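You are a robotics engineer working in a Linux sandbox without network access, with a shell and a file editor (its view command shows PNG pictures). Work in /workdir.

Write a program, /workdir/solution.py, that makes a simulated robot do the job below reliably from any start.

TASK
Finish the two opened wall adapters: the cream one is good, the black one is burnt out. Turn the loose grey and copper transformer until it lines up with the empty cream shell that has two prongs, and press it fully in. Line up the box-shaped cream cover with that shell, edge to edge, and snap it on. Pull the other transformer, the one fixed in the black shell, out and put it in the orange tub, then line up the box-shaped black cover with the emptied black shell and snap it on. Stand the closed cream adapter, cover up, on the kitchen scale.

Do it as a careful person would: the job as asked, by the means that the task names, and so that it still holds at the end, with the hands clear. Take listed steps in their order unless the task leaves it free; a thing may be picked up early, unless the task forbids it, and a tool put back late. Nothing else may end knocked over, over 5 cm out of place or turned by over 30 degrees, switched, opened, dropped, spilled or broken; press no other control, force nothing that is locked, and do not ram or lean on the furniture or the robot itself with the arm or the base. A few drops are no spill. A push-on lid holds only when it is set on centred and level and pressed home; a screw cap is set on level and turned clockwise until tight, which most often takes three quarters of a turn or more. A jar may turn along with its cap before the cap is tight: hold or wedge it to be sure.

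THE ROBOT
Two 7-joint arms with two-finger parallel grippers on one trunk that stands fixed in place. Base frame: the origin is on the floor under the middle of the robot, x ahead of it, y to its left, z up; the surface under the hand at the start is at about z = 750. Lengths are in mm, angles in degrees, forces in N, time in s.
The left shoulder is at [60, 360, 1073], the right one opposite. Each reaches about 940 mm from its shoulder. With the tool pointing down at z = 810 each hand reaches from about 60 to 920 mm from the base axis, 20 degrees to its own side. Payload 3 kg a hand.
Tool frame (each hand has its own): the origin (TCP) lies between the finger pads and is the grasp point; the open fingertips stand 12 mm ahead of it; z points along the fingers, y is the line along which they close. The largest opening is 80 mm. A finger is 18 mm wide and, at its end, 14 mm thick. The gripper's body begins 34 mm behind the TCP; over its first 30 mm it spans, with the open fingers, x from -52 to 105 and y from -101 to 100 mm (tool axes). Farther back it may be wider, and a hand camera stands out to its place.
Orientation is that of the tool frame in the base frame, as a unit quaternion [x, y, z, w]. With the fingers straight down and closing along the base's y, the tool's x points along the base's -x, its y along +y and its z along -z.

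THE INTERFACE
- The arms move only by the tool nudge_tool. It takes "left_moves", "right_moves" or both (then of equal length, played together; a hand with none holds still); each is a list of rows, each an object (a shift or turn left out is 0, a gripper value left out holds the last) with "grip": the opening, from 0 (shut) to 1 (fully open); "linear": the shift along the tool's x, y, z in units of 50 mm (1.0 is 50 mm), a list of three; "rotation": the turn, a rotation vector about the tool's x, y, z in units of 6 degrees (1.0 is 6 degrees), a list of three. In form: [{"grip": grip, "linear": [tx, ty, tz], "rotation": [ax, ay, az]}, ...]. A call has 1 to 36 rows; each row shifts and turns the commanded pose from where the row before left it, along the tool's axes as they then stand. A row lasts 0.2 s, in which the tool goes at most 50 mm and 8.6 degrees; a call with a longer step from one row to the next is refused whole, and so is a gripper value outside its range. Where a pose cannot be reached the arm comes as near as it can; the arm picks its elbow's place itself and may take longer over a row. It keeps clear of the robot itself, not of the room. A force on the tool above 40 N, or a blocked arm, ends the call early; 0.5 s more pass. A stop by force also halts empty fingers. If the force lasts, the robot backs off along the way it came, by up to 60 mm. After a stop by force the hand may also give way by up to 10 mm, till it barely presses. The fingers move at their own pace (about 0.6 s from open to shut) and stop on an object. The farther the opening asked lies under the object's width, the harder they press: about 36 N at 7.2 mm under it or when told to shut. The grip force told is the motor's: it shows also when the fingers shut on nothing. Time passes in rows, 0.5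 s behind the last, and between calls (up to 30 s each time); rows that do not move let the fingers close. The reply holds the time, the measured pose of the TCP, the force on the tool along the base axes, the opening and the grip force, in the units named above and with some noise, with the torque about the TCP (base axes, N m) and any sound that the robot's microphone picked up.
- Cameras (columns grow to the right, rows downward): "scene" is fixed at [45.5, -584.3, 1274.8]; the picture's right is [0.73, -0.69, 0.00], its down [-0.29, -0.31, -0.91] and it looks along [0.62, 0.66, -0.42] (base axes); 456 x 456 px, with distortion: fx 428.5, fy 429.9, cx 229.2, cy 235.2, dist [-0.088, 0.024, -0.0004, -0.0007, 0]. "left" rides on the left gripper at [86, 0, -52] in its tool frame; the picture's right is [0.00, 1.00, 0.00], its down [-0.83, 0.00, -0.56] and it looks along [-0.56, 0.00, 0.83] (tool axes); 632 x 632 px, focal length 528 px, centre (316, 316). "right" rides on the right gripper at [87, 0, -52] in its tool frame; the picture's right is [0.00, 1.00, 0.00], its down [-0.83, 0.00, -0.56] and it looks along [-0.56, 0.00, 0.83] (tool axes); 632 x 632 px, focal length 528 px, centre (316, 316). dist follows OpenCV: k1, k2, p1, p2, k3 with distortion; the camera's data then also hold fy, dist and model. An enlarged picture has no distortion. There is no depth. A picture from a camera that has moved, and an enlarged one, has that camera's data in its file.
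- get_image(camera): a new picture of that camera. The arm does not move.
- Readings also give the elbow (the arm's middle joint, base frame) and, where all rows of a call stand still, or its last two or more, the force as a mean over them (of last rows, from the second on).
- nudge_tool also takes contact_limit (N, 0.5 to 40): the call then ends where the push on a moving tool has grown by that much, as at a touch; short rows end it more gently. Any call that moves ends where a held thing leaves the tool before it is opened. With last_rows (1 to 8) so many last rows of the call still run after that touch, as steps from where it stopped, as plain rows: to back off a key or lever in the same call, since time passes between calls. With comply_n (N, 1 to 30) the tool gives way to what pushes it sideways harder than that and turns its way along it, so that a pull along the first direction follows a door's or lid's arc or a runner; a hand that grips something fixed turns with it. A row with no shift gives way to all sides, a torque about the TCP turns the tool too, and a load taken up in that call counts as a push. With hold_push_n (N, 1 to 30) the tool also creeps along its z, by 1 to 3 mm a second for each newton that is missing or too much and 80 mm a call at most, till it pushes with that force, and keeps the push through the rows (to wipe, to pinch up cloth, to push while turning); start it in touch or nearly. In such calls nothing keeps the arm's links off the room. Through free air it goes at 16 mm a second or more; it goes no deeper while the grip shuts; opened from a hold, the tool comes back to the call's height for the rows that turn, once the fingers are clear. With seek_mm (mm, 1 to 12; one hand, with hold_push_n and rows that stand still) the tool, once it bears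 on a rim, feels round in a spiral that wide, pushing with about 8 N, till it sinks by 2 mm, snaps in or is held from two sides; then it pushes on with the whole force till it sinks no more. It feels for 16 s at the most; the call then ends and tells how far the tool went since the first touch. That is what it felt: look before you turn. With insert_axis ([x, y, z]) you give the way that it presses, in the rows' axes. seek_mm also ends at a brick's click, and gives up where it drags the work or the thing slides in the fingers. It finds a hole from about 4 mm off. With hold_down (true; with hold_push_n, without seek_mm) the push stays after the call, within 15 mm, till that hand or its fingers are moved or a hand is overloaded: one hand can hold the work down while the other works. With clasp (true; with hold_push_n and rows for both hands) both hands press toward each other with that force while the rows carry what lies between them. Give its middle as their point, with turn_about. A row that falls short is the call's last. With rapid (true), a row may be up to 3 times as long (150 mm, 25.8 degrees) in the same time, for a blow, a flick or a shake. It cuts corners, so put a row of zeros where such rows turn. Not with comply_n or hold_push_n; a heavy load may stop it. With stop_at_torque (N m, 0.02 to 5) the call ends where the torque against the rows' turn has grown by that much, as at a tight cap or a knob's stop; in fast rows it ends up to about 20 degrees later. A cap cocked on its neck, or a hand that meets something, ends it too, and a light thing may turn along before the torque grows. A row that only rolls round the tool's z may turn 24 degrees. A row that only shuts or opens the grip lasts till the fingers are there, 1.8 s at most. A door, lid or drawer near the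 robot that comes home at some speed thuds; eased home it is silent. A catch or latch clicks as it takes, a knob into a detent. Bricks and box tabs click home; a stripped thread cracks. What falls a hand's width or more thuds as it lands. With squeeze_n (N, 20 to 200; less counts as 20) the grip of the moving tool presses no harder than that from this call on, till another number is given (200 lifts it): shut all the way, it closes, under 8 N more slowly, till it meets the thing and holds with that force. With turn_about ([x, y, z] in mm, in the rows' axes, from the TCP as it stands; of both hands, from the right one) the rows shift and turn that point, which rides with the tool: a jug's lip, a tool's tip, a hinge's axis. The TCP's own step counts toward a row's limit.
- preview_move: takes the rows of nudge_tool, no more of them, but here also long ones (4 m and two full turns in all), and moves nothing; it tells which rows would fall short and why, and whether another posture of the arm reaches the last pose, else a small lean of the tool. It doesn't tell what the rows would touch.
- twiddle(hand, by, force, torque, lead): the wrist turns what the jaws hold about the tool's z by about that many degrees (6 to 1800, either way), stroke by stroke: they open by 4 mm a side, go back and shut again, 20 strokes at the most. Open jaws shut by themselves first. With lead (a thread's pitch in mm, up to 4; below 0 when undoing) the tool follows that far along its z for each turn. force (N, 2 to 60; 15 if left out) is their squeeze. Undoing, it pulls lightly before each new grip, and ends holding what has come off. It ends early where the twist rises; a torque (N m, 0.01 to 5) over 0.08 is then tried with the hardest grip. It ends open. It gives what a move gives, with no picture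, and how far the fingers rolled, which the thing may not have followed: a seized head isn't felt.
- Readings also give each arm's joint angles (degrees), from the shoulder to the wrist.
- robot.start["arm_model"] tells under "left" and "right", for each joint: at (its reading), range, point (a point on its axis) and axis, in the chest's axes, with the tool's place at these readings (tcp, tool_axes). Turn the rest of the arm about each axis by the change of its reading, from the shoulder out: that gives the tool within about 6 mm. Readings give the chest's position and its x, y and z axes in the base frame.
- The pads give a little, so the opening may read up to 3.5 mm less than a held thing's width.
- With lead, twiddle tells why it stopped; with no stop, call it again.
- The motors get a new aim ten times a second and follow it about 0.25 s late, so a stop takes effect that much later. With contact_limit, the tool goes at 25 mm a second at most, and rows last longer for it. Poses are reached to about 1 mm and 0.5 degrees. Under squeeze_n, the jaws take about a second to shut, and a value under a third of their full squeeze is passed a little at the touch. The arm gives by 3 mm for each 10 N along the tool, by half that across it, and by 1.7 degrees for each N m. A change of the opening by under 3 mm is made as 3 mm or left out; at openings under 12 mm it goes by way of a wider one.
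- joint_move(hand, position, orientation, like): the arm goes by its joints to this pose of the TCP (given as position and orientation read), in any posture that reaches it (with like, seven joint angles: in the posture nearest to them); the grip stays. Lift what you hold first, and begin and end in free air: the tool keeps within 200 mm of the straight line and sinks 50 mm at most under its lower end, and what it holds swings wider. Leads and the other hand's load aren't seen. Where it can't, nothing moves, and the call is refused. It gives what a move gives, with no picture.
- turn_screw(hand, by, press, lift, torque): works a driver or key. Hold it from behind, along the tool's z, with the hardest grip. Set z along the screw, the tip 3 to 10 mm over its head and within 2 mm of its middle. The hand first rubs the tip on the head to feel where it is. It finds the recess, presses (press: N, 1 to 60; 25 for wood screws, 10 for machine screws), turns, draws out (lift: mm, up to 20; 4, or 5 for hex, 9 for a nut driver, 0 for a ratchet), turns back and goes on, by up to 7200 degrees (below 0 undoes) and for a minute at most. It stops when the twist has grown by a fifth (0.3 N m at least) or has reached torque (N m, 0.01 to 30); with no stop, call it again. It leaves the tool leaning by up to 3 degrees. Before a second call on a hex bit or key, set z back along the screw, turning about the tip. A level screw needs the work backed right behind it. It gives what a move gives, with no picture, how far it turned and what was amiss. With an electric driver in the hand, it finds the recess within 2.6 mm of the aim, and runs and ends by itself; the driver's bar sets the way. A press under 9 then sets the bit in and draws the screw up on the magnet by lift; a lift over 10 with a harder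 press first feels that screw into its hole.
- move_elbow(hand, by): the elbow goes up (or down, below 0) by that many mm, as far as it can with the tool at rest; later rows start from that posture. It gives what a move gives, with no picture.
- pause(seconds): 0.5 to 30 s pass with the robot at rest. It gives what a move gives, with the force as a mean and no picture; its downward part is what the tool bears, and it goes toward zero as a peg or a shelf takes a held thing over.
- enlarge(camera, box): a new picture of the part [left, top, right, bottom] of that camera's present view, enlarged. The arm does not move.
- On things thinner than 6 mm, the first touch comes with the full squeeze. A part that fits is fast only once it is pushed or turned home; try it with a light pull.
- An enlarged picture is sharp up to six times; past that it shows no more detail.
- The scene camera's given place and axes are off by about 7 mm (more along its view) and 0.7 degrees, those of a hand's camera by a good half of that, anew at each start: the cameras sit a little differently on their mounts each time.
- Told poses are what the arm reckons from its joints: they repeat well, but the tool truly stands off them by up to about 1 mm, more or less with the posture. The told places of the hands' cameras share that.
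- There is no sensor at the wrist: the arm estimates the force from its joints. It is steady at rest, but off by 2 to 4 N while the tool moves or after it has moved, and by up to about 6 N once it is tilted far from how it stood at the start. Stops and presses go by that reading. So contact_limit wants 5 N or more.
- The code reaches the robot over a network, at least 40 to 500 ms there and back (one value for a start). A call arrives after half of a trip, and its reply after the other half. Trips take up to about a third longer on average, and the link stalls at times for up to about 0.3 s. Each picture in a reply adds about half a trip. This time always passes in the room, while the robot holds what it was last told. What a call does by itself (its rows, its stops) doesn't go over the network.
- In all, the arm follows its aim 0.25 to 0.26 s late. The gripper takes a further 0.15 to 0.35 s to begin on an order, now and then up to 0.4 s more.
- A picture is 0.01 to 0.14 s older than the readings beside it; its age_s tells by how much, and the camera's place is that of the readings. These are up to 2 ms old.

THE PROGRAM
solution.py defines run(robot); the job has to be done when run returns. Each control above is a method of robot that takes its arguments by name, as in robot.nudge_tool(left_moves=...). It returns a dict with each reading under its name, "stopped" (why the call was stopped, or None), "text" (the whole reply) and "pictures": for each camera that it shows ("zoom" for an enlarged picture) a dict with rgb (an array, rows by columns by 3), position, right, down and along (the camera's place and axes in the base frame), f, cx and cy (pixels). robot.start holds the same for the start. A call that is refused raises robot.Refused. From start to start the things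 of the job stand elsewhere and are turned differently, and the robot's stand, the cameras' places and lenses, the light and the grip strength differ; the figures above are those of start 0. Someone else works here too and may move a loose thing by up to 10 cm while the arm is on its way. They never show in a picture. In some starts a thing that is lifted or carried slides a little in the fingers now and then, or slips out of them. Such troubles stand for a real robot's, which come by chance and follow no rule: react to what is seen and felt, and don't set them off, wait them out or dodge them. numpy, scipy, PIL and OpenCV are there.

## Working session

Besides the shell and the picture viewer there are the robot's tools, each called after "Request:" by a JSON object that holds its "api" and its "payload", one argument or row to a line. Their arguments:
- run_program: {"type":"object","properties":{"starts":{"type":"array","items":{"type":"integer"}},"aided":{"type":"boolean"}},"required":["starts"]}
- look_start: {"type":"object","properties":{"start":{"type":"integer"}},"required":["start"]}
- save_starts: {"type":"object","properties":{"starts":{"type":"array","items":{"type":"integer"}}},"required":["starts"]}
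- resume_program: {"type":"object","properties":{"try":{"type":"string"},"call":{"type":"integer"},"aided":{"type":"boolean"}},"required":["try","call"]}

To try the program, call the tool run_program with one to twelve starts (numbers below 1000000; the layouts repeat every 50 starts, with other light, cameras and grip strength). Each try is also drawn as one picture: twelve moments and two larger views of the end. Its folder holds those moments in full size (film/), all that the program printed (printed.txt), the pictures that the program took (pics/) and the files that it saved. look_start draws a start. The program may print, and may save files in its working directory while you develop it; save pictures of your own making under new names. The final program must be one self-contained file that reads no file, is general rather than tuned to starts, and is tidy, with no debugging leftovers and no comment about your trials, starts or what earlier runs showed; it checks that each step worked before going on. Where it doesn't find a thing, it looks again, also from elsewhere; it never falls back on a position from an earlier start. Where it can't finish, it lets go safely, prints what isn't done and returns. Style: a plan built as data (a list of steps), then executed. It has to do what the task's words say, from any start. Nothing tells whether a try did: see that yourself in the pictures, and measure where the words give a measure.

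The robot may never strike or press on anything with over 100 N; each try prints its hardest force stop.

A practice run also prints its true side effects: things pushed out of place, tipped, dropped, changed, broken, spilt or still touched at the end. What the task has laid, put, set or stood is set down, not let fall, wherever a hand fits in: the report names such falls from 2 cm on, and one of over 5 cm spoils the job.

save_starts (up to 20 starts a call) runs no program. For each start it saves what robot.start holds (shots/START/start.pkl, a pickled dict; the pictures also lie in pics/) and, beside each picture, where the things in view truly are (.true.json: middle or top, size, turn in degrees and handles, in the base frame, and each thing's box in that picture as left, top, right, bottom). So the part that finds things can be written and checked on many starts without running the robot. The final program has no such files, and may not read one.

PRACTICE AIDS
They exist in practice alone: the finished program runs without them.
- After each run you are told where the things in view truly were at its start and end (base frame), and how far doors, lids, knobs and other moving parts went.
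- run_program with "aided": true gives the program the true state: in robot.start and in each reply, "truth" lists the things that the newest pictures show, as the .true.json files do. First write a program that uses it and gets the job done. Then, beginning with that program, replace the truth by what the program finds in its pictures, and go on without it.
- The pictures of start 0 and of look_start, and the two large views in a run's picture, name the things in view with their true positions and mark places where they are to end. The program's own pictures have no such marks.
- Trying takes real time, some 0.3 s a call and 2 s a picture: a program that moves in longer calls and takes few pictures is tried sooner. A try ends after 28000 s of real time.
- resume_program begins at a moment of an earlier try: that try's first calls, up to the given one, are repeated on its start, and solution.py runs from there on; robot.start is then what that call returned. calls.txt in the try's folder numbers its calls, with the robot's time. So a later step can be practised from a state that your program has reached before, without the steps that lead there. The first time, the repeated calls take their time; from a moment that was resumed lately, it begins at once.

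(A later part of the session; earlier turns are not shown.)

Request:
{"api": "run_program", "payload": {
  "starts": [40,41,42,43,44,45,46,47,48,49]
}}

```text
start 40: the program ran to its end; ended at 475 s after 281 calls; force stops 0; side effects: none; picture: runs/042_start40/film.png
truly, at the start (base frame, mm): adapter transformer middle [366.0, -59.0, 769.0], turned 15.0 degrees; cream adapter shell top [450.0, -377.0, 753.0], turned 60.0 degrees; wall adapter middle [440.0, -381.0, 761.0], turned 60.0 degrees; adapter transformer middle [458.0, 123.0, 772.0], turned -90.0 degrees; copper tub middle [680.0, 360.0, 782.0], turned -88.0 degrees; wall adapter middle [457.0, 128.0, 761.0], turned -90.0 degrees; kitchen scale pan top [688.0, 150.0, 768.0], turned -90.0 degrees; adapter cover middle [450.0, 270.0, 765.0], turned -90.0 degrees; adapter cover middle [470.0, -270.0, 765.0], turned -90.0 degrees; kitchen scale tare button middle [584.0, 95.0, 769.0], slid to -0.0 (shut 0.0, open 2.0); bundled power cord middle [618.0, -52.0, 763.0], turned -90.0 degrees; kitchen scale middle [670.0, 150.0, 759.0], turned -90.0 degrees; gold cable connector middle [723.0, -272.0, 756.0], turned -167.0 degrees; antenna cable end middle [760.0, -255.0, 761.0]; antenna lead middle [807.0, -246.0, 774.0]; coiled antenna cable middle [807.0, -220.0, 762.0], turned -90.0 degrees
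truly, at the end (base frame, mm): cream adapter shell top [687.0, 152.0, 771.0], turned -29.0 degrees; wall adapter middle [683.0, 161.0, 779.0], turned -29.0 degrees; adapter transformer middle [655.0, 365.0, 773.0], turned 2.0 degrees; copper tub middle [680.0, 360.0, 782.0], turned -88.0 degrees; wall adapter middle [456.0, 128.0, 761.0], turned -90.0 degrees; kitchen scale pan top [688.0, 150.0, 768.0], turned -90.0 degrees; boards tub middle [684.0, 550.0, 782.0], turned -92.0 degrees; adapter cover middle [450.0, 120.0, 787.0], turned -89.0 degrees
truly, parts that move: kitchen scale tare button slides from 0 (shut) to 2 (open) mm: -0 at the start, -0 to -0 on the way, -0 at the end
Trouble (snap the cream cover on): the cream cover slipped out of the fingers.
All steps are done.

start 41: the program ran to its end; ended at 409 s after 262 calls; force stops 0; side effects: none; picture: runs/042_start41/film.png
truly, at the start (base frame, mm): adapter transformer middle [466.0, 50.0, 769.0], turned 16.0 degrees; cream adapter shell top [519.0, -62.0, 753.0], turned 148.0 degrees; wall adapter middle [522.0, -72.0, 761.0], turned 148.0 degrees; adapter transformer middle [608.0, 73.0, 772.0], turned -90.0 degrees; copper tub middle [798.0, 307.0, 782.0], turned -96.0 degrees; wall adapter middle [607.0, 78.0, 761.0], turned -90.0 degrees; kitchen scale pan top [838.0, 100.0, 768.0], turned -90.0 degrees; adapter cover middle [600.0, 220.0, 765.0], turned -90.0 degrees; adapter cover middle [620.0, -320.0, 765.0], turned -90.0 degrees; bundled power cord middle [768.0, -103.0, 763.0], turned -90.0 degrees; small copper coil middle [842.0, 331.0, 760.0], turned -98.0 degrees; kitchen scale tare button middle [734.0, 45.0, 769.0], slid to -0.0 (shut 0.0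, open 2.0); boards tub middle [834.0, 500.0, 782.0], turned -92.0 degrees; kitchen scale middle [820.0, 100.0, 759.0], turned -90.0 degrees
truly, at the end (base frame, mm): cream adapter shell top [839.0, 99.0, 771.0], turned -119.0 degrees; wall adapter middle [848.0, 103.0, 779.0], turned -119.0 degrees; adapter transformer middle [774.0, 317.0, 773.0], turned -6.0 degrees; copper tub middle [798.0, 307.0, 782.0], turned -96.0 degrees; wall adapter middle [607.0, 77.0, 761.0], turned -90.0 degrees; kitchen scale pan top [838.0, 100.0, 768.0], turned -90.0 degrees
truly, parts that move: kitchen scale tare button slides from 0 (shut) to 2 (open) mm: -0 at the start, -0 to -0 on the way, -0 at the end
All steps are done.

start 42: the program ran to its end; ended at 406 s after 263 calls; force stops 1, the hardest at 40 N; side effects: none; picture: runs/042_start42/film.png
truly, at the start (base frame, mm): adapter transformer middle [416.0, -183.0, 769.0], turned 80.0 degrees; cream adapter shell top [526.0, -195.0, 753.0], turned 109.0 degrees; wall adapter middle [522.0, -205.0, 761.0], turned 109.0 degrees; adapter transformer middle [558.0, 73.0, 772.0], turned -90.0 degrees; copper tub middle [747.0, 292.0, 782.0], turned 86.0 degrees; wall adapter middle [557.0, 78.0, 761.0], turned -90.0 degrees; kitchen scale pan top [788.0, 100.0, 768.0], turned -90.0 degrees; adapter cover middle [550.0, 220.0, 765.0], turned -90.0 degrees; small copper coil middle [704.0, 266.0, 760.0], turned 84.0 degrees; adapter cover middle [570.0, -320.0, 765.0], turned -90.0 degrees; kitchen scale tare button middle [684.0, 45.0, 769.0], slid to -0.0 (shut 0.0, open 2.0); kitchen scale middle [770.0, 100.0, 759.0], turned -90.0 degrees; bundled power cord middle [718.0, -102.0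, 763.0], turned -90.0 degrees; boards tub middle [784.0, 500.0, 782.0], turned -92.0 degrees; small circuit board middle [820.0, 500.0, 761.0], turned -78.0 degrees
truly, at the end (base frame, mm): cream adapter shell top [789.0, 100.0, 771.0], turned 135.0 degrees; wall adapter middle [790.0, 90.0, 779.0], turned 135.0 degrees; adapter transformer middle [767.0, 298.0, 773.0], turned -4.0 degrees; copper tub middle [747.0, 292.0, 782.0], turned 86.0 degrees; wall adapter middle [556.0, 78.0, 761.0], turned -90.0 degrees
truly, parts that move: kitchen scale tare button slides from 0 (shut) to 2 (open) mm: -0 at the start, -0 to -0 on the way, -0 at the end
All steps are done.

start 43: the program ran to its end; ended at 413 s after 269 calls; force stops 0; side effects: none; picture: runs/042_start43/film.png
truly, at the start (base frame, mm): adapter transformer middle [468.0, -264.0, 769.0], turned -156.0 degrees; cream adapter shell top [404.0, -37.0, 753.0], turned -154.0 degrees; wall adapter middle [414.0, -39.0, 761.0], turned -154.0 degrees; adapter transformer middle [558.0, 73.0, 772.0], turned -90.0 degrees; copper tub middle [780.0, 310.0, 782.0], turned -88.0 degrees; wall adapter middle [557.0, 78.0, 761.0], turned -90.0 degrees; kitchen scale pan top [788.0, 100.0, 768.0], turned -90.0 degrees; adapter cover middle [550.0, 220.0, 765.0], turned -90.0 degrees; adapter cover middle [570.0, -320.0, 765.0], turned -90.0 degrees; bundled power cord middle [718.0, -102.0, 763.0], turned -90.0 degrees; kitchen scale tare button middle [684.0, 45.0, 769.0], slid to -0.0 (shut 0.0, open 2.0); kitchen scale middle [770.0, 100.0, 759.0], turned -90.0 degrees; cord strain relief middle [869.0, -47.0, 818.0], turned -81.0 degrees; power lead middle [814.0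, -51.0, 767.0]; small copper coil middle [820.0, 340.0, 760.0], turned -90.0 degrees; gold cable connector middle [823.0, -322.0, 756.0], turned -167.0 degrees
truly, at the end (base frame, mm): cream adapter shell top [789.0, 100.0, 771.0], turned -120.0 degrees; wall adapter middle [799.0, 104.0, 779.0], turned -120.0 degrees; adapter transformer middle [755.0, 316.0, 773.0], turned 2.0 degrees; copper tub middle [780.0, 310.0, 782.0], turned -88.0 degrees; wall adapter middle [556.0, 80.0, 761.0], turned -90.0 degrees
truly, parts that move: kitchen scale tare button slides from 0 (shut) to 2 (open) mm: -0 at the start, -0 to -0 on the way, -0 at the end
All steps are done.

start 44: the program ran to its end; ended at 415 s after 265 calls; force stops 0; side effects: none; picture: runs/042_start44/film.png
truly, at the start (base frame, mm): adapter transformer middle [641.0, -26.0, 769.0], turned -95.0 degrees; cream adapter shell top [645.0, -133.0, 753.0], turned -86.0 degrees; wall adapter middle [651.0, -125.0, 761.0], turned -86.0 degrees; adapter transformer middle [608.0, 123.0, 772.0], turned -90.0 degrees; copper tub middle [830.0, 360.0, 782.0], turned -88.0 degrees; wall adapter middle [607.0, 128.0, 761.0], turned -90.0 degrees; kitchen scale pan top [838.0, 150.0, 768.0], turned -90.0 degrees; adapter cover middle [620.0, -270.0, 765.0], turned -90.0 degrees; adapter cover middle [600.0, 270.0, 765.0], turned -90.0 degrees; bundled power cord middle [768.0, -52.0, 763.0], turned -90.0 degrees; gold cable connector middle [873.0, -272.0, 756.0], turned -167.0 degrees; antenna cable end middle [910.0, -255.0, 761.0]; kitchen scale tare button middle [734.0, 95.0, 769.0], slid to -0.0 (shut 0.0, open 2.0); small copper coil middle [870.0, 390.0, 760.0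], turned -90.0 degrees; antenna lead middle [957.0, -246.0, 774.0]; coiled antenna cable middle [957.0, -220.0, 762.0], turned -90.0 degrees
truly, at the end (base frame, mm): cream adapter shell top [844.0, 152.0, 771.0], turned -89.0 degrees; wall adapter middle [850.0, 161.0, 779.0], turned -89.0 degrees; adapter transformer middle [804.0, 366.0, 773.0], turned 2.0 degrees; copper tub middle [830.0, 360.0, 782.0], turned -88.0 degrees; wall adapter middle [607.0, 129.0, 761.0], turned -90.0 degrees
truly, parts that move: kitchen scale tare button slides from 0 (shut) to 2 (open) mm: -0 at the start, -0 to -0 on the way, -0 at the end
All steps are done.

start 45: the program ran to its end; ended at 428 s after 259 calls; force stops 0; side effects: none; picture: runs/042_start45/film.png
truly, at the start (base frame, mm): adapter transformer middle [594.0, -56.0, 769.0], turned 43.0 degrees; cream adapter shell top [463.0, -145.0, 753.0], turned -128.0 degrees; wall adapter middle [473.0, -143.0, 761.0], turned -128.0 degrees; adapter transformer middle [608.0, 73.0, 772.0], turned -90.0 degrees; copper tub middle [830.0, 310.0, 782.0], turned -88.0 degrees; wall adapter middle [607.0, 78.0, 761.0], turned -90.0 degrees; kitchen scale pan top [838.0, 100.0, 768.0], turned -90.0 degrees; adapter cover middle [600.0, 220.0, 765.0], turned -90.0 degrees; adapter cover middle [620.0, -320.0, 765.0], turned -90.0 degrees; kitchen scale tare button middle [734.0, 45.0, 769.0], slid to -0.0 (shut 0.0, open 2.0); bundled power cord middle [768.0, -103.0, 763.0], turned -90.0 degrees; kitchen scale middle [820.0, 100.0, 759.0], turned -90.0 degrees
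truly, at the end (base frame, mm): cream adapter shell top [838.0, 100.0, 771.0], turned -105.0 degrees; wall adapter middle [846.0, 107.0, 779.0], turned -105.0 degrees; adapter transformer middle [805.0, 316.0, 773.0], turned 2.0 degrees; copper tub middle [830.0, 310.0, 782.0], turned -88.0 degrees; wall adapter middle [607.0, 78.0, 761.0], turned -89.0 degrees; kitchen scale pan top [838.0, 100.0, 768.0], turned -90.0 degrees
truly, parts that move: kitchen scale tare button slides from 0 (shut) to 2 (open) mm: -0 at the start, -0 to -0 on the way, -0 at the end
All steps are done.

start 46: the program ran to its end; ended at 480 s after 288 calls; force stops 0; side effects: none; picture: runs/042_start46/film.png
truly, at the start (base frame, mm): adapter transformer middle [504.0, -194.0, 769.0], turned 42.0 degrees; cream adapter shell top [738.0, -266.0, 753.0], turned 178.0 degrees; wall adapter middle [746.0, -273.0, 761.0], turned 178.0 degrees; adapter transformer middle [608.0, 73.0, 772.0], turned -90.0 degrees; copper tub middle [830.0, 310.0, 782.0], turned -88.0 degrees; wall adapter middle [607.0, 78.0, 761.0], turned -90.0 degrees; kitchen scale pan top [838.0, 100.0, 768.0], turned -90.0 degrees; adapter cover middle [600.0, 220.0, 765.0], turned -90.0 degrees; adapter cover middle [620.0, -320.0, 765.0], turned -90.0 degrees; kitchen scale tare button middle [734.0, 45.0, 769.0], slid to -0.0 (shut 0.0, open 2.0)
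truly, at the end (base frame, mm): cream adapter shell top [838.0, 100.0, 771.0], turned -120.0 degrees; wall adapter middle [848.0, 104.0, 779.0], turned -120.0 degrees; adapter transformer middle [805.0, 317.0, 773.0], turned 2.0 degrees; copper tub middle [830.0, 310.0, 782.0], turned -88.0 degrees; wall adapter middle [606.0, 79.0, 761.0], turned -90.0 degrees
truly, parts that move: kitchen scale tare button slides from 0 (shut) to 2 (open) mm: -0 at the start, -0 to -0 on the way, -0 at the end
All steps are done.

start 47: the program ran to its end; ended at 422 s after 263 calls; force stops 0; side effects: none; picture: runs/042_start47/film.png
truly, at the start (base frame, mm): adapter transformer middle [573.0, -274.0, 769.0], turned 60.0 degrees; cream adapter shell top [450.0, -244.0, 753.0], turned 144.0 degrees; wall adapter middle [453.0, -254.0, 761.0], turned 144.0 degrees; adapter transformer middle [558.0, 23.0, 772.0], turned -90.0 degrees; copper tub middle [780.0, 260.0, 782.0], turned -88.0 degrees; wall adapter middle [557.0, 28.0, 761.0], turned -90.0 degrees; kitchen scale pan top [788.0, 50.0, 768.0], turned -90.0 degrees; adapter cover middle [550.0, 170.0, 765.0], turned -90.0 degrees; kitchen scale tare button middle [684.0, -5.0, 769.0], slid to -0.0 (shut 0.0, open 2.0); adapter cover middle [570.0, -370.0, 765.0], turned -90.0 degrees; kitchen scale middle [770.0, 50.0, 759.0], turned -90.0 degrees; bundled power cord middle [718.0, -152.0, 763.0], turned -90.0 degrees; small copper coil middle [820.0, 290.0, 760.0], turned -90.0 degrees; power lead middle [814.0, -101.0, 767.0]; cord strain relief middle [869.0, -97.0, 818.0], turned -81.0 degrees; gold cable connector middle [823.0, -372.0, 756.0], turned -167.0 degrees
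truly, at the end (base frame, mm): cream adapter shell top [791.0, 52.0, 771.0], turned 120.0 degrees; wall adapter middle [789.0, 42.0, 779.0], turned 120.0 degrees; adapter transformer middle [755.0, 266.0, 773.0], turned 2.0 degrees; copper tub middle [780.0, 260.0, 782.0], turned -88.0 degrees; wall adapter middle [557.0, 28.0, 761.0], turned -90.0 degrees; kitchen scale pan top [788.0, 50.0, 768.0], turned -90.0 degrees
truly, parts that move: kitchen scale tare button slides from 0 (shut) to 2 (open) mm: -0 at the start, -0 to -0 on the way, -0 at the end
All steps are done.

start 48: the program ran to its end; ended at 394 s after 259 calls; force stops 0; side effects: none; picture: runs/042_start48/film.png
truly, at the start (base frame, mm): adapter transformer middle [481.0, -3.0, 769.0], turned -165.0 degrees; cream adapter shell top [408.0, -254.0, 753.0], turned 164.0 degrees; wall adapter middle [414.0, -263.0, 761.0], turned 164.0 degrees; adapter transformer middle [508.0, 173.0, 772.0], turned -90.0 degrees; copper tub middle [730.0, 410.0, 782.0], turned -88.0 degrees; wall adapter middle [507.0, 178.0, 761.0], turned -90.0 degrees; kitchen scale pan top [738.0, 200.0, 768.0], turned -90.0 degrees; adapter cover middle [520.0, -220.0, 765.0], turned -90.0 degrees; adapter cover middle [500.0, 320.0, 765.0], turned -90.0 degrees; gold cable connector middle [773.0, -222.0, 756.0], turned -167.0 degrees; antenna cable end middle [810.0, -205.0, 761.0]; bundled power cord middle [668.0, -2.0, 763.0], turned -90.0 degrees; antenna lead middle [857.0, -196.0, 774.0]; kitchen scale tare button middle [634.0, 145.0, 769.0], slid to -0.0 (shut 0.0, open 2.0); antenna plug middle [876.0, -216.0, 779.0], turned -81.0 degrees; coiled antenna cable middle [857.0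, -170.0, 762.0], turned -90.0 degrees
truly, at the end (base frame, mm): cream adapter shell top [738.0, 201.0, 771.0], turned -150.0 degrees; wall adapter middle [748.0, 199.0, 779.0], turned -150.0 degrees; adapter transformer middle [705.0, 417.0, 773.0], turned 2.0 degrees; copper tub middle [730.0, 410.0, 782.0], turned -88.0 degrees; wall adapter middle [507.0, 178.0, 761.0], turned -90.0 degrees; adapter cover middle [500.0, 170.0, 787.0], turned -90.0 degrees
truly, parts that move: kitchen scale tare button slides from 0 (shut) to 2 (open) mm: -0 at the start, -0 to -0 on the way, -0 at the end
All steps are done.

start 49: the program ran to its end; ended at 513 s after 296 calls; force stops 0; side effects: none; picture: runs/042_start49/film.png
truly, at the start (base frame, mm): adapter transformer middle [359.0, -144.0, 769.0], turned -93.0 degrees; cream adapter shell top [658.0, -272.0, 753.0], turned -178.0 degrees; wall adapter middle [666.0, -278.0, 761.0], turned -178.0 degrees; adapter transformer middle [508.0, 73.0, 772.0], turned -90.0 degrees; copper tub middle [730.0, 310.0, 782.0], turned -88.0 degrees; wall adapter middle [507.0, 78.0, 761.0], turned -90.0 degrees; kitchen scale pan top [738.0, 100.0, 768.0], turned -90.0 degrees; adapter cover middle [500.0, 220.0, 765.0], turned -90.0 degrees; adapter cover middle [520.0, -320.0, 765.0], turned -90.0 degrees; bundled power cord middle [668.0, -102.0, 763.0], turned -90.0 degrees; kitchen scale tare button middle [634.0, 45.0, 769.0], slid to -0.0 (shut 0.0, open 2.0); gold cable connector middle [773.0, -322.0, 756.0], turned -167.0 degrees; antenna cable end middle [810.0, -305.0, 761.0]; kitchen scale middle [720.0, 100.0, 759.0], turned -90.0 degrees
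truly, at the end (base frame, mm): cream adapter shell top [742.0, 103.0, 771.0], turned 136.0 degrees; wall adapter middle [743.0, 93.0, 779.0], turned 136.0 degrees; adapter transformer middle [657.0, 239.0, 784.0], turned -84.0 degrees; copper tub middle [712.0, 291.0, 782.0], turned -84.0 degrees; wall adapter middle [506.0, 78.0, 761.0], turned -90.0 degrees; kitchen scale pan top [738.0, 100.0, 768.0], turned -90.0 degrees; boards tub middle [734.0, 500.0, 782.0], turned -92.0 degrees
truly, parts that move: kitchen scale tare button slides from 0 (shut) to 2 (open) mm: -0 at the start, -0 to -0 on the way, -0 at the end
Trouble (pull the transformer out of the black shell): the open black adapter slipped out of the fingers.
Trouble (put that transformer in the orange tub): the burnt transformer slipped out of the fingers.
Trouble (put that transformer in the orange tub): the burnt transformer slipped out of the fingers.
All steps are done.
```

View /workdir/runs/042_start49/film.png

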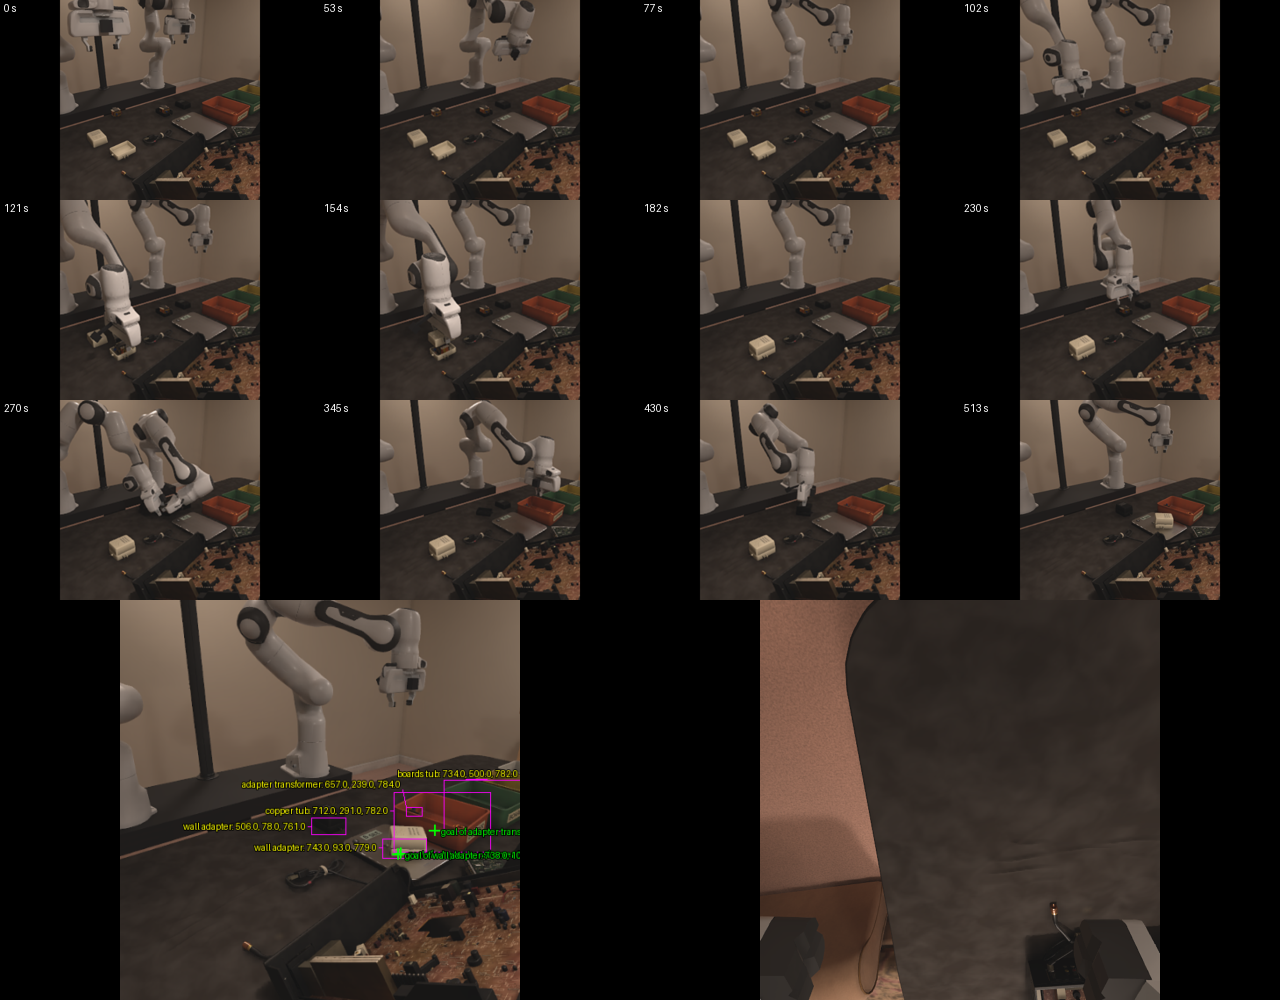

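```bash
cd /workdir; ls runs/042_start49 runs/042_start49/film; ls runs/042_start49/pics | grep png | tr '\n' ' '; sed -n '150,270p' runs/042_start49/calls.txt | cut -c1-110 | head -40
```

```text
runs/042_start49:
calls.txt
film
film.png
pics
printed.txt
solution.py

runs/042_start49/film:
00_0s.png
01_53s.png
02_77s.png
03_102s.png
04_121s.png
05_154s.png
06_182s.png
07_230s.png
08_270s.png
09_345s.png
10_430s.png
11_513s.png
000_left.png 000_right.png 000_scene.png 003_right.png 006_right.png 008_right.png 010_right.png 014_left.png 016_left.png 019_left.png 021_left.png 024_left.png 026_left.png 029_left.png 031_left.png 033_left.png 036_left.png 038_left.png 042_right.png 045_right.png 047_right.png 050_right.png 052_right.png 055_right.png 057_right.png 061_right.png 070_right.png 072_right.png 080_right.png 097_right.png 100_right.png 108_right.png 111_right.png 119_right.png 134_right.png 138_left.png 141_left.png 152_left.png 155_left.png 158_left.png 161_left.png 169_left.png 177_left.png 181_right.png 213_left.png 215_left.png 219_left.png 227_left.png 229_left.png 232_left.png 234_left.png 237_left.png 247_left.png 249_left.png 252_left.png 254_left.png 258_left.png 265_left.png 267_left.png 273_left.png 287_left.png 290_left.png 297_left.png 305_left.png 308_left.png 312_right.png 320_right.png 322_right.png 329_right.png 333_left.png 150 244.3 s nudge_tool
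151 244.4 s get_image
152 249.3 s nudge_tool
153 252.9 s nudge_tool
154 253.7 s nudge_tool
155 253.7 s get_image
156 255.6 s nudge_tool
157 257.5 s nudge_tool
158 259.2 s nudge_tool
159 260.0 s nudge_tool
160 263.0 s nudge_tool
161 264.2 s nudge_tool
162 265.1 s nudge_tool
163 267.1 s nudge_tool
164 268.8 s nudge_tool
165 269.5 s nudge_tool
166 270.3 s nudge_tool
167 271.1 s nudge_tool
168 271.8 s nudge_tool
169 272.6 s nudge_tool
170 273.4 s nudge_tool
171 274.1 s nudge_tool
172 274.9 s nudge_tool
173 275.7 s nudge_tool
174 277.1 s nudge_tool
175 278.0 s nudge_tool
176 279.3 s nudge_tool
177 280.3 s nudge_tool
178 281.7 s nudge_tool
179 282.8 s nudge_tool
180 284.4 s nudge_tool
181 285.5 s nudge_tool
182 289.3 s nudge_tool
183 291.4 s nudge_tool
184 291.5 s get_image
185 295.2 s nudge_tool
186 295.3 s get_image
187 298.2 s nudge_tool
188 299.4 s nudge_tool
189 299.5 s get_image
```

```bash
cd /workdir; python - <<'E'
import cv2,numpy as np
ns=['219','227','229','232','234','237','247','249','252','254','258','265']
ims=[]
for n in ns:
    im=cv2.imread(f'runs/042_start49/pics/{n}_left.png'); im=cv2.resize(np.clip(im*1.35,0,255).astype(np.uint8),(400,400),interpolation=cv2.INTER_AREA)
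    cv2.putText(im,n,(4,16),0,.6,(0,255,255),1); ims.append(im)
cv2.imwrite('my/m.png',np.vstack([np.hstack(ims[i:i+4]) for i in (0,4,8)]))
E
sed -n '183,232p' runs/042_start49/calls.txt | awk '{printf "%s:%s%s ",$1,$2,($4=="get_image"?"P":"")}'
```

```text
183:291.4 184:291.5P 185:295.2 186:295.3P 187:298.2 188:299.4 189:299.5P 190:300.4 191:302.3 192:304.0 193:304.8 194:306.3 195:307.6 196:309.3 197:309.3P 198:313.0 199:313.0P 200:324.7 201:324.8P 202:330.7 203:330.8P 204:333.7 205:334.7 206:334.8P 207:335.6 208:337.6 209:339.1 210:339.9 211:341.5 212:345.4 213:346.8 214:348.4 215:348.4P 216:351.9 217:351.9P 218:384.9 219:385.0P 220:404.2 221:404.3P 222:408.1 223:409.3 224:409.4P 225:410.2 226:412.2 227:413.8 228:414.6 229:415.8 230:417.9 231:418.0P 232:419.1 
```

View /workdir/my/m.png

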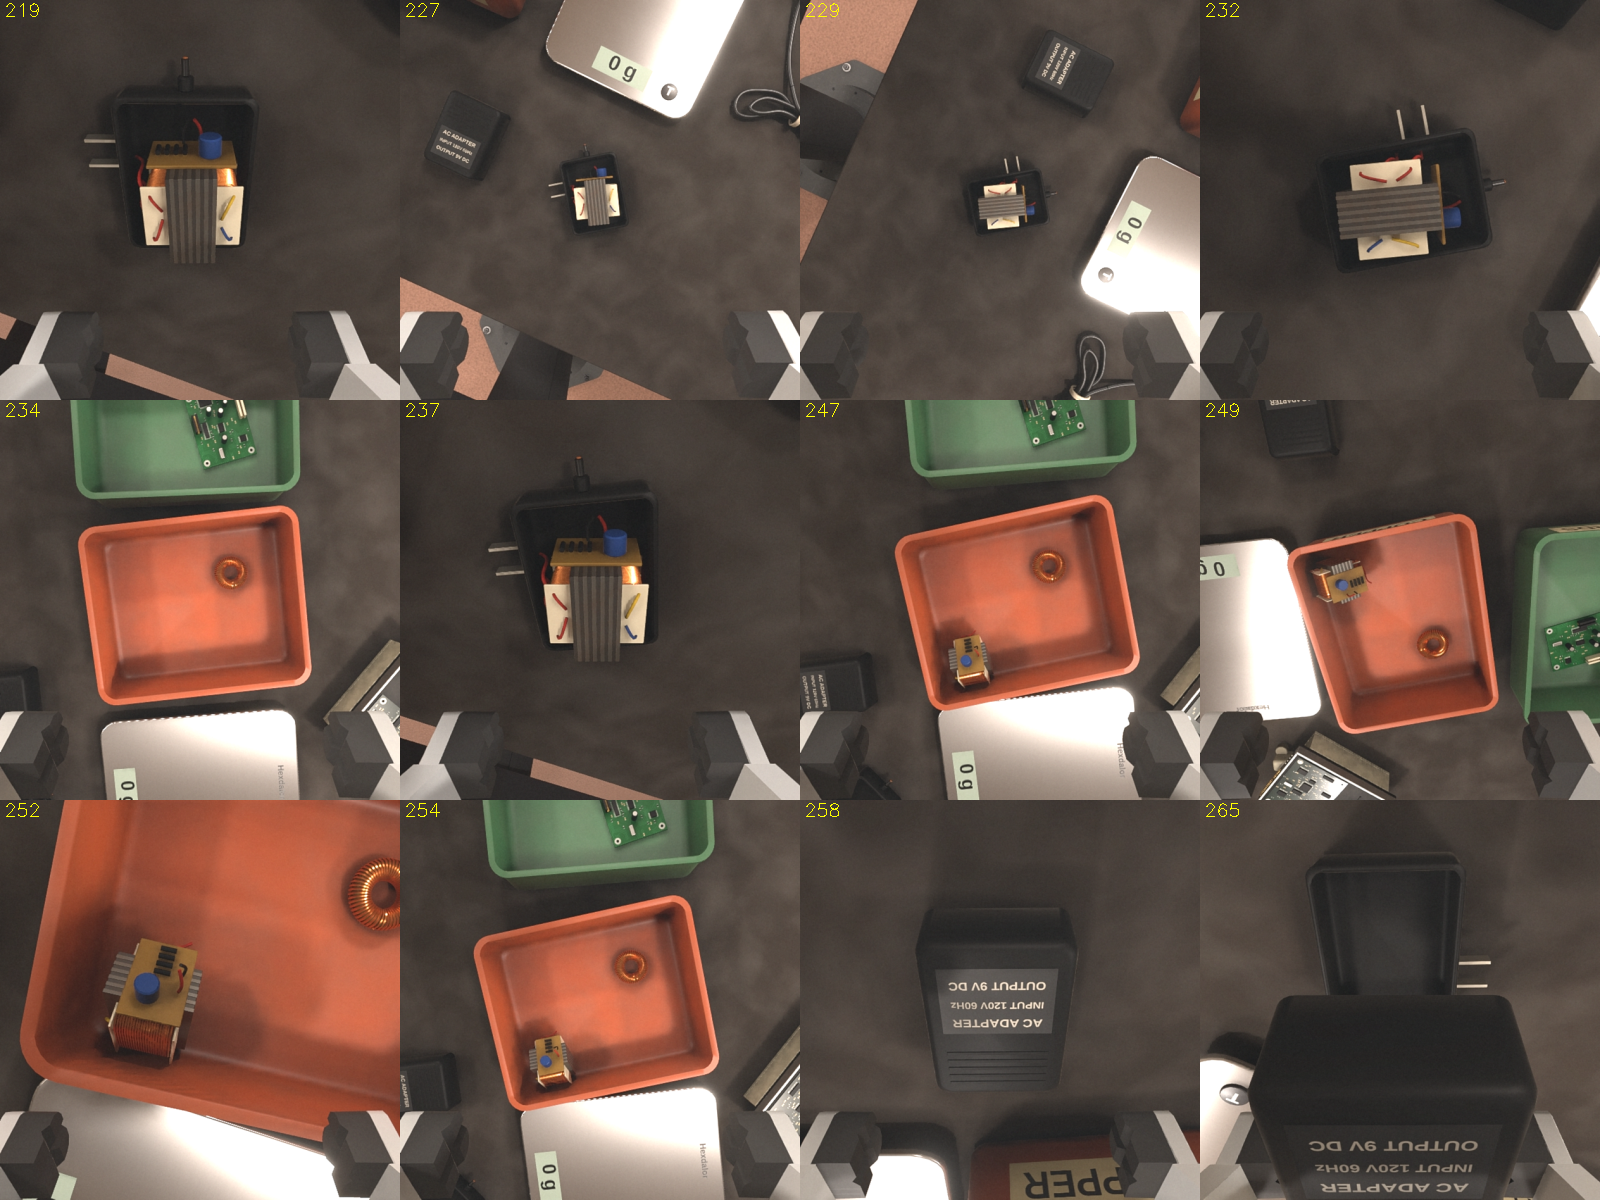

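```bash
cd /workdir; python - <<'E'
import cv2,numpy as np,glob
rows=[]
def orange(im):
    c=im[200:430,200:430].astype(float); return ((c[...,2]>1.7*c[...,1])&(c[...,2]>60)).mean()
def bright(im): return (im[220:410,220:410].min(2)>95).mean()
cells=[]
for s in range(40,50):
    fs=sorted(glob.glob(f'runs/042_start{s}/pics/*.png'))[3:]; ims=[cv2.imread(f) for f in fs]
    t=max(i for i in range(len(ims)) if orange(ims[i])>.45)
    k=next(i for i in range(t+5,len(ims)) if bright(ims[i])>.55)
    out=[]
    for i,(a,b),g in ((t,(110,520),1.2),(k-1,(60,572),2.2),(len(ims)-1,(130,500),1.)):
        im=cv2.resize(np.clip(ims[i][a:b,a:b]*g,0,255).astype(np.uint8),(260,260),interpolation=cv2.INTER_AREA)
        cv2.putText(im,str(s),(4,16),0,.6,(0,255,255),2); out.append(im)
    cells.append(np.hstack(out))
cv2.imwrite('my/m.png',np.vstack([np.hstack(cells[i:i+2]) for i in range(0,10,2)]))
E
for s in 40 41 42 43 44 45 46 47 48 49; do cmp solution.py runs/042_start$s/solution.py; done; md5sum solution.py
```

```text
dfa31a6db036582598683ad6a9d66c53  solution.py
```

View /workdir/my/m.png

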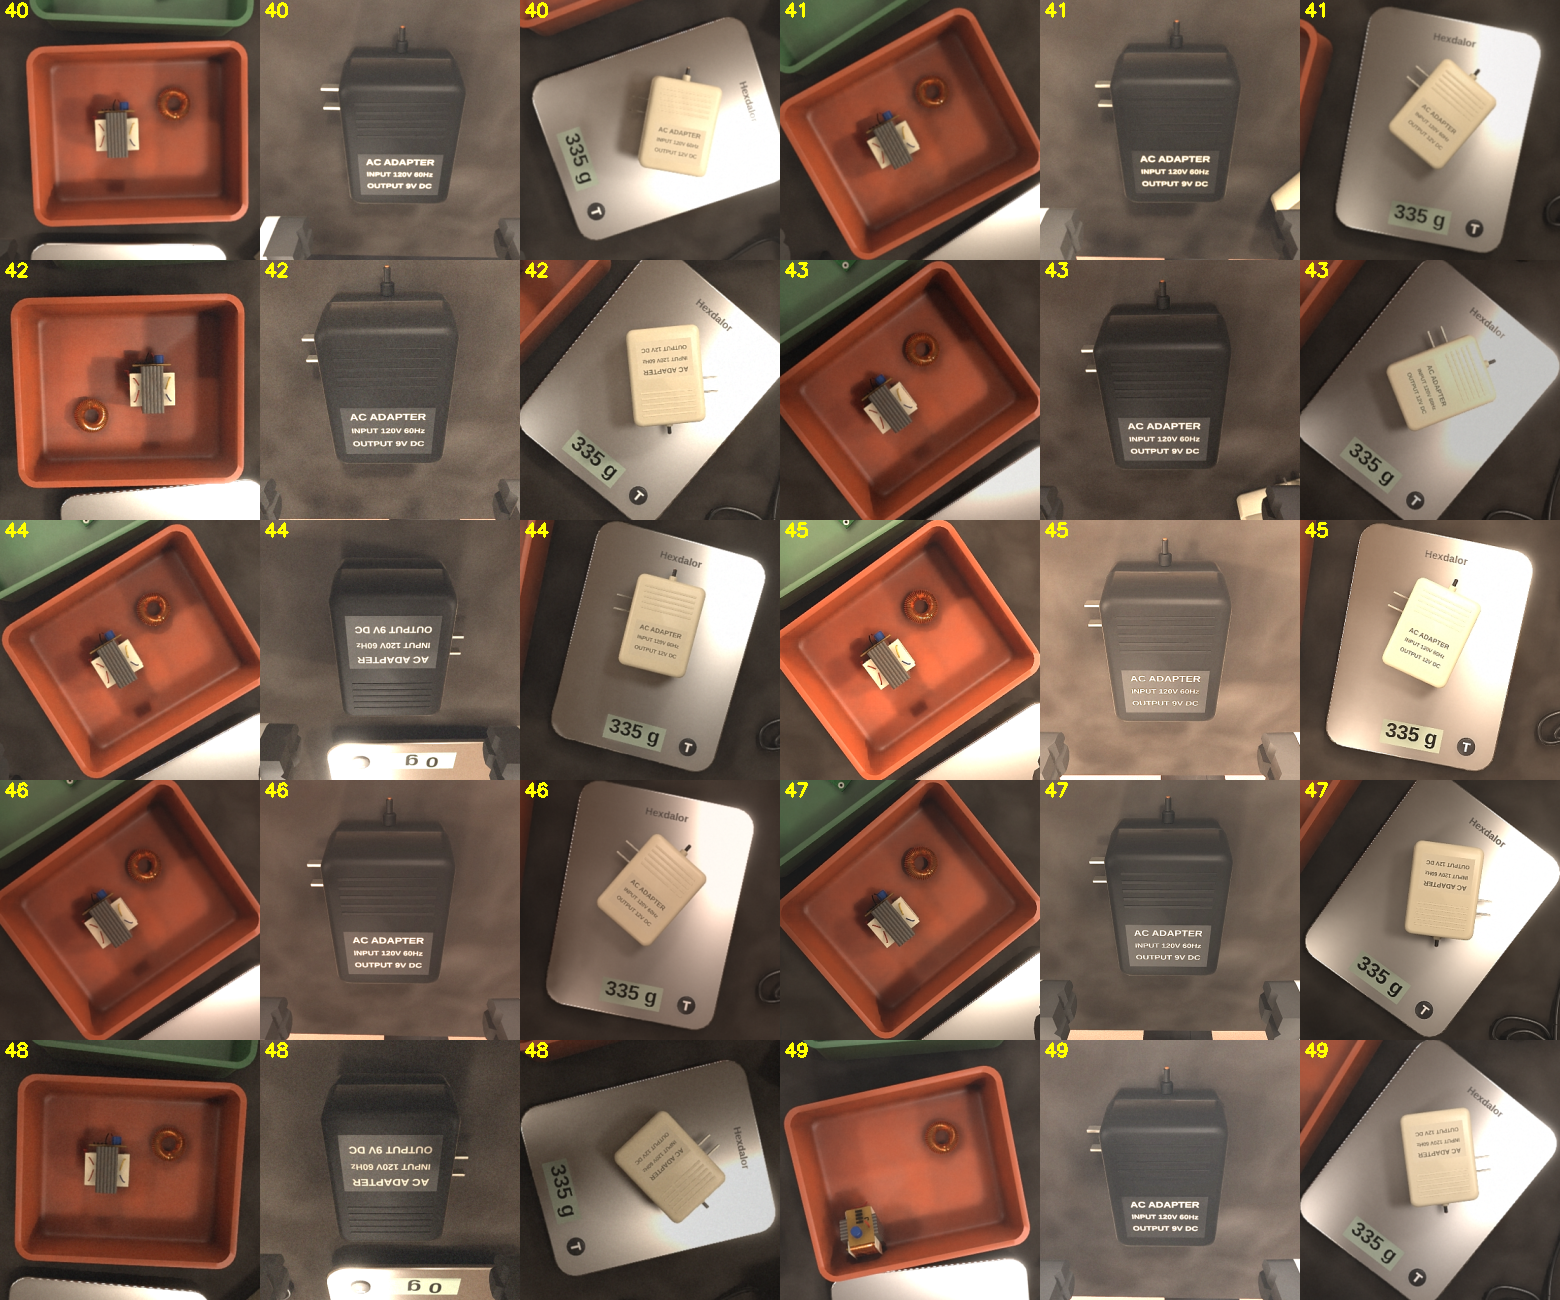

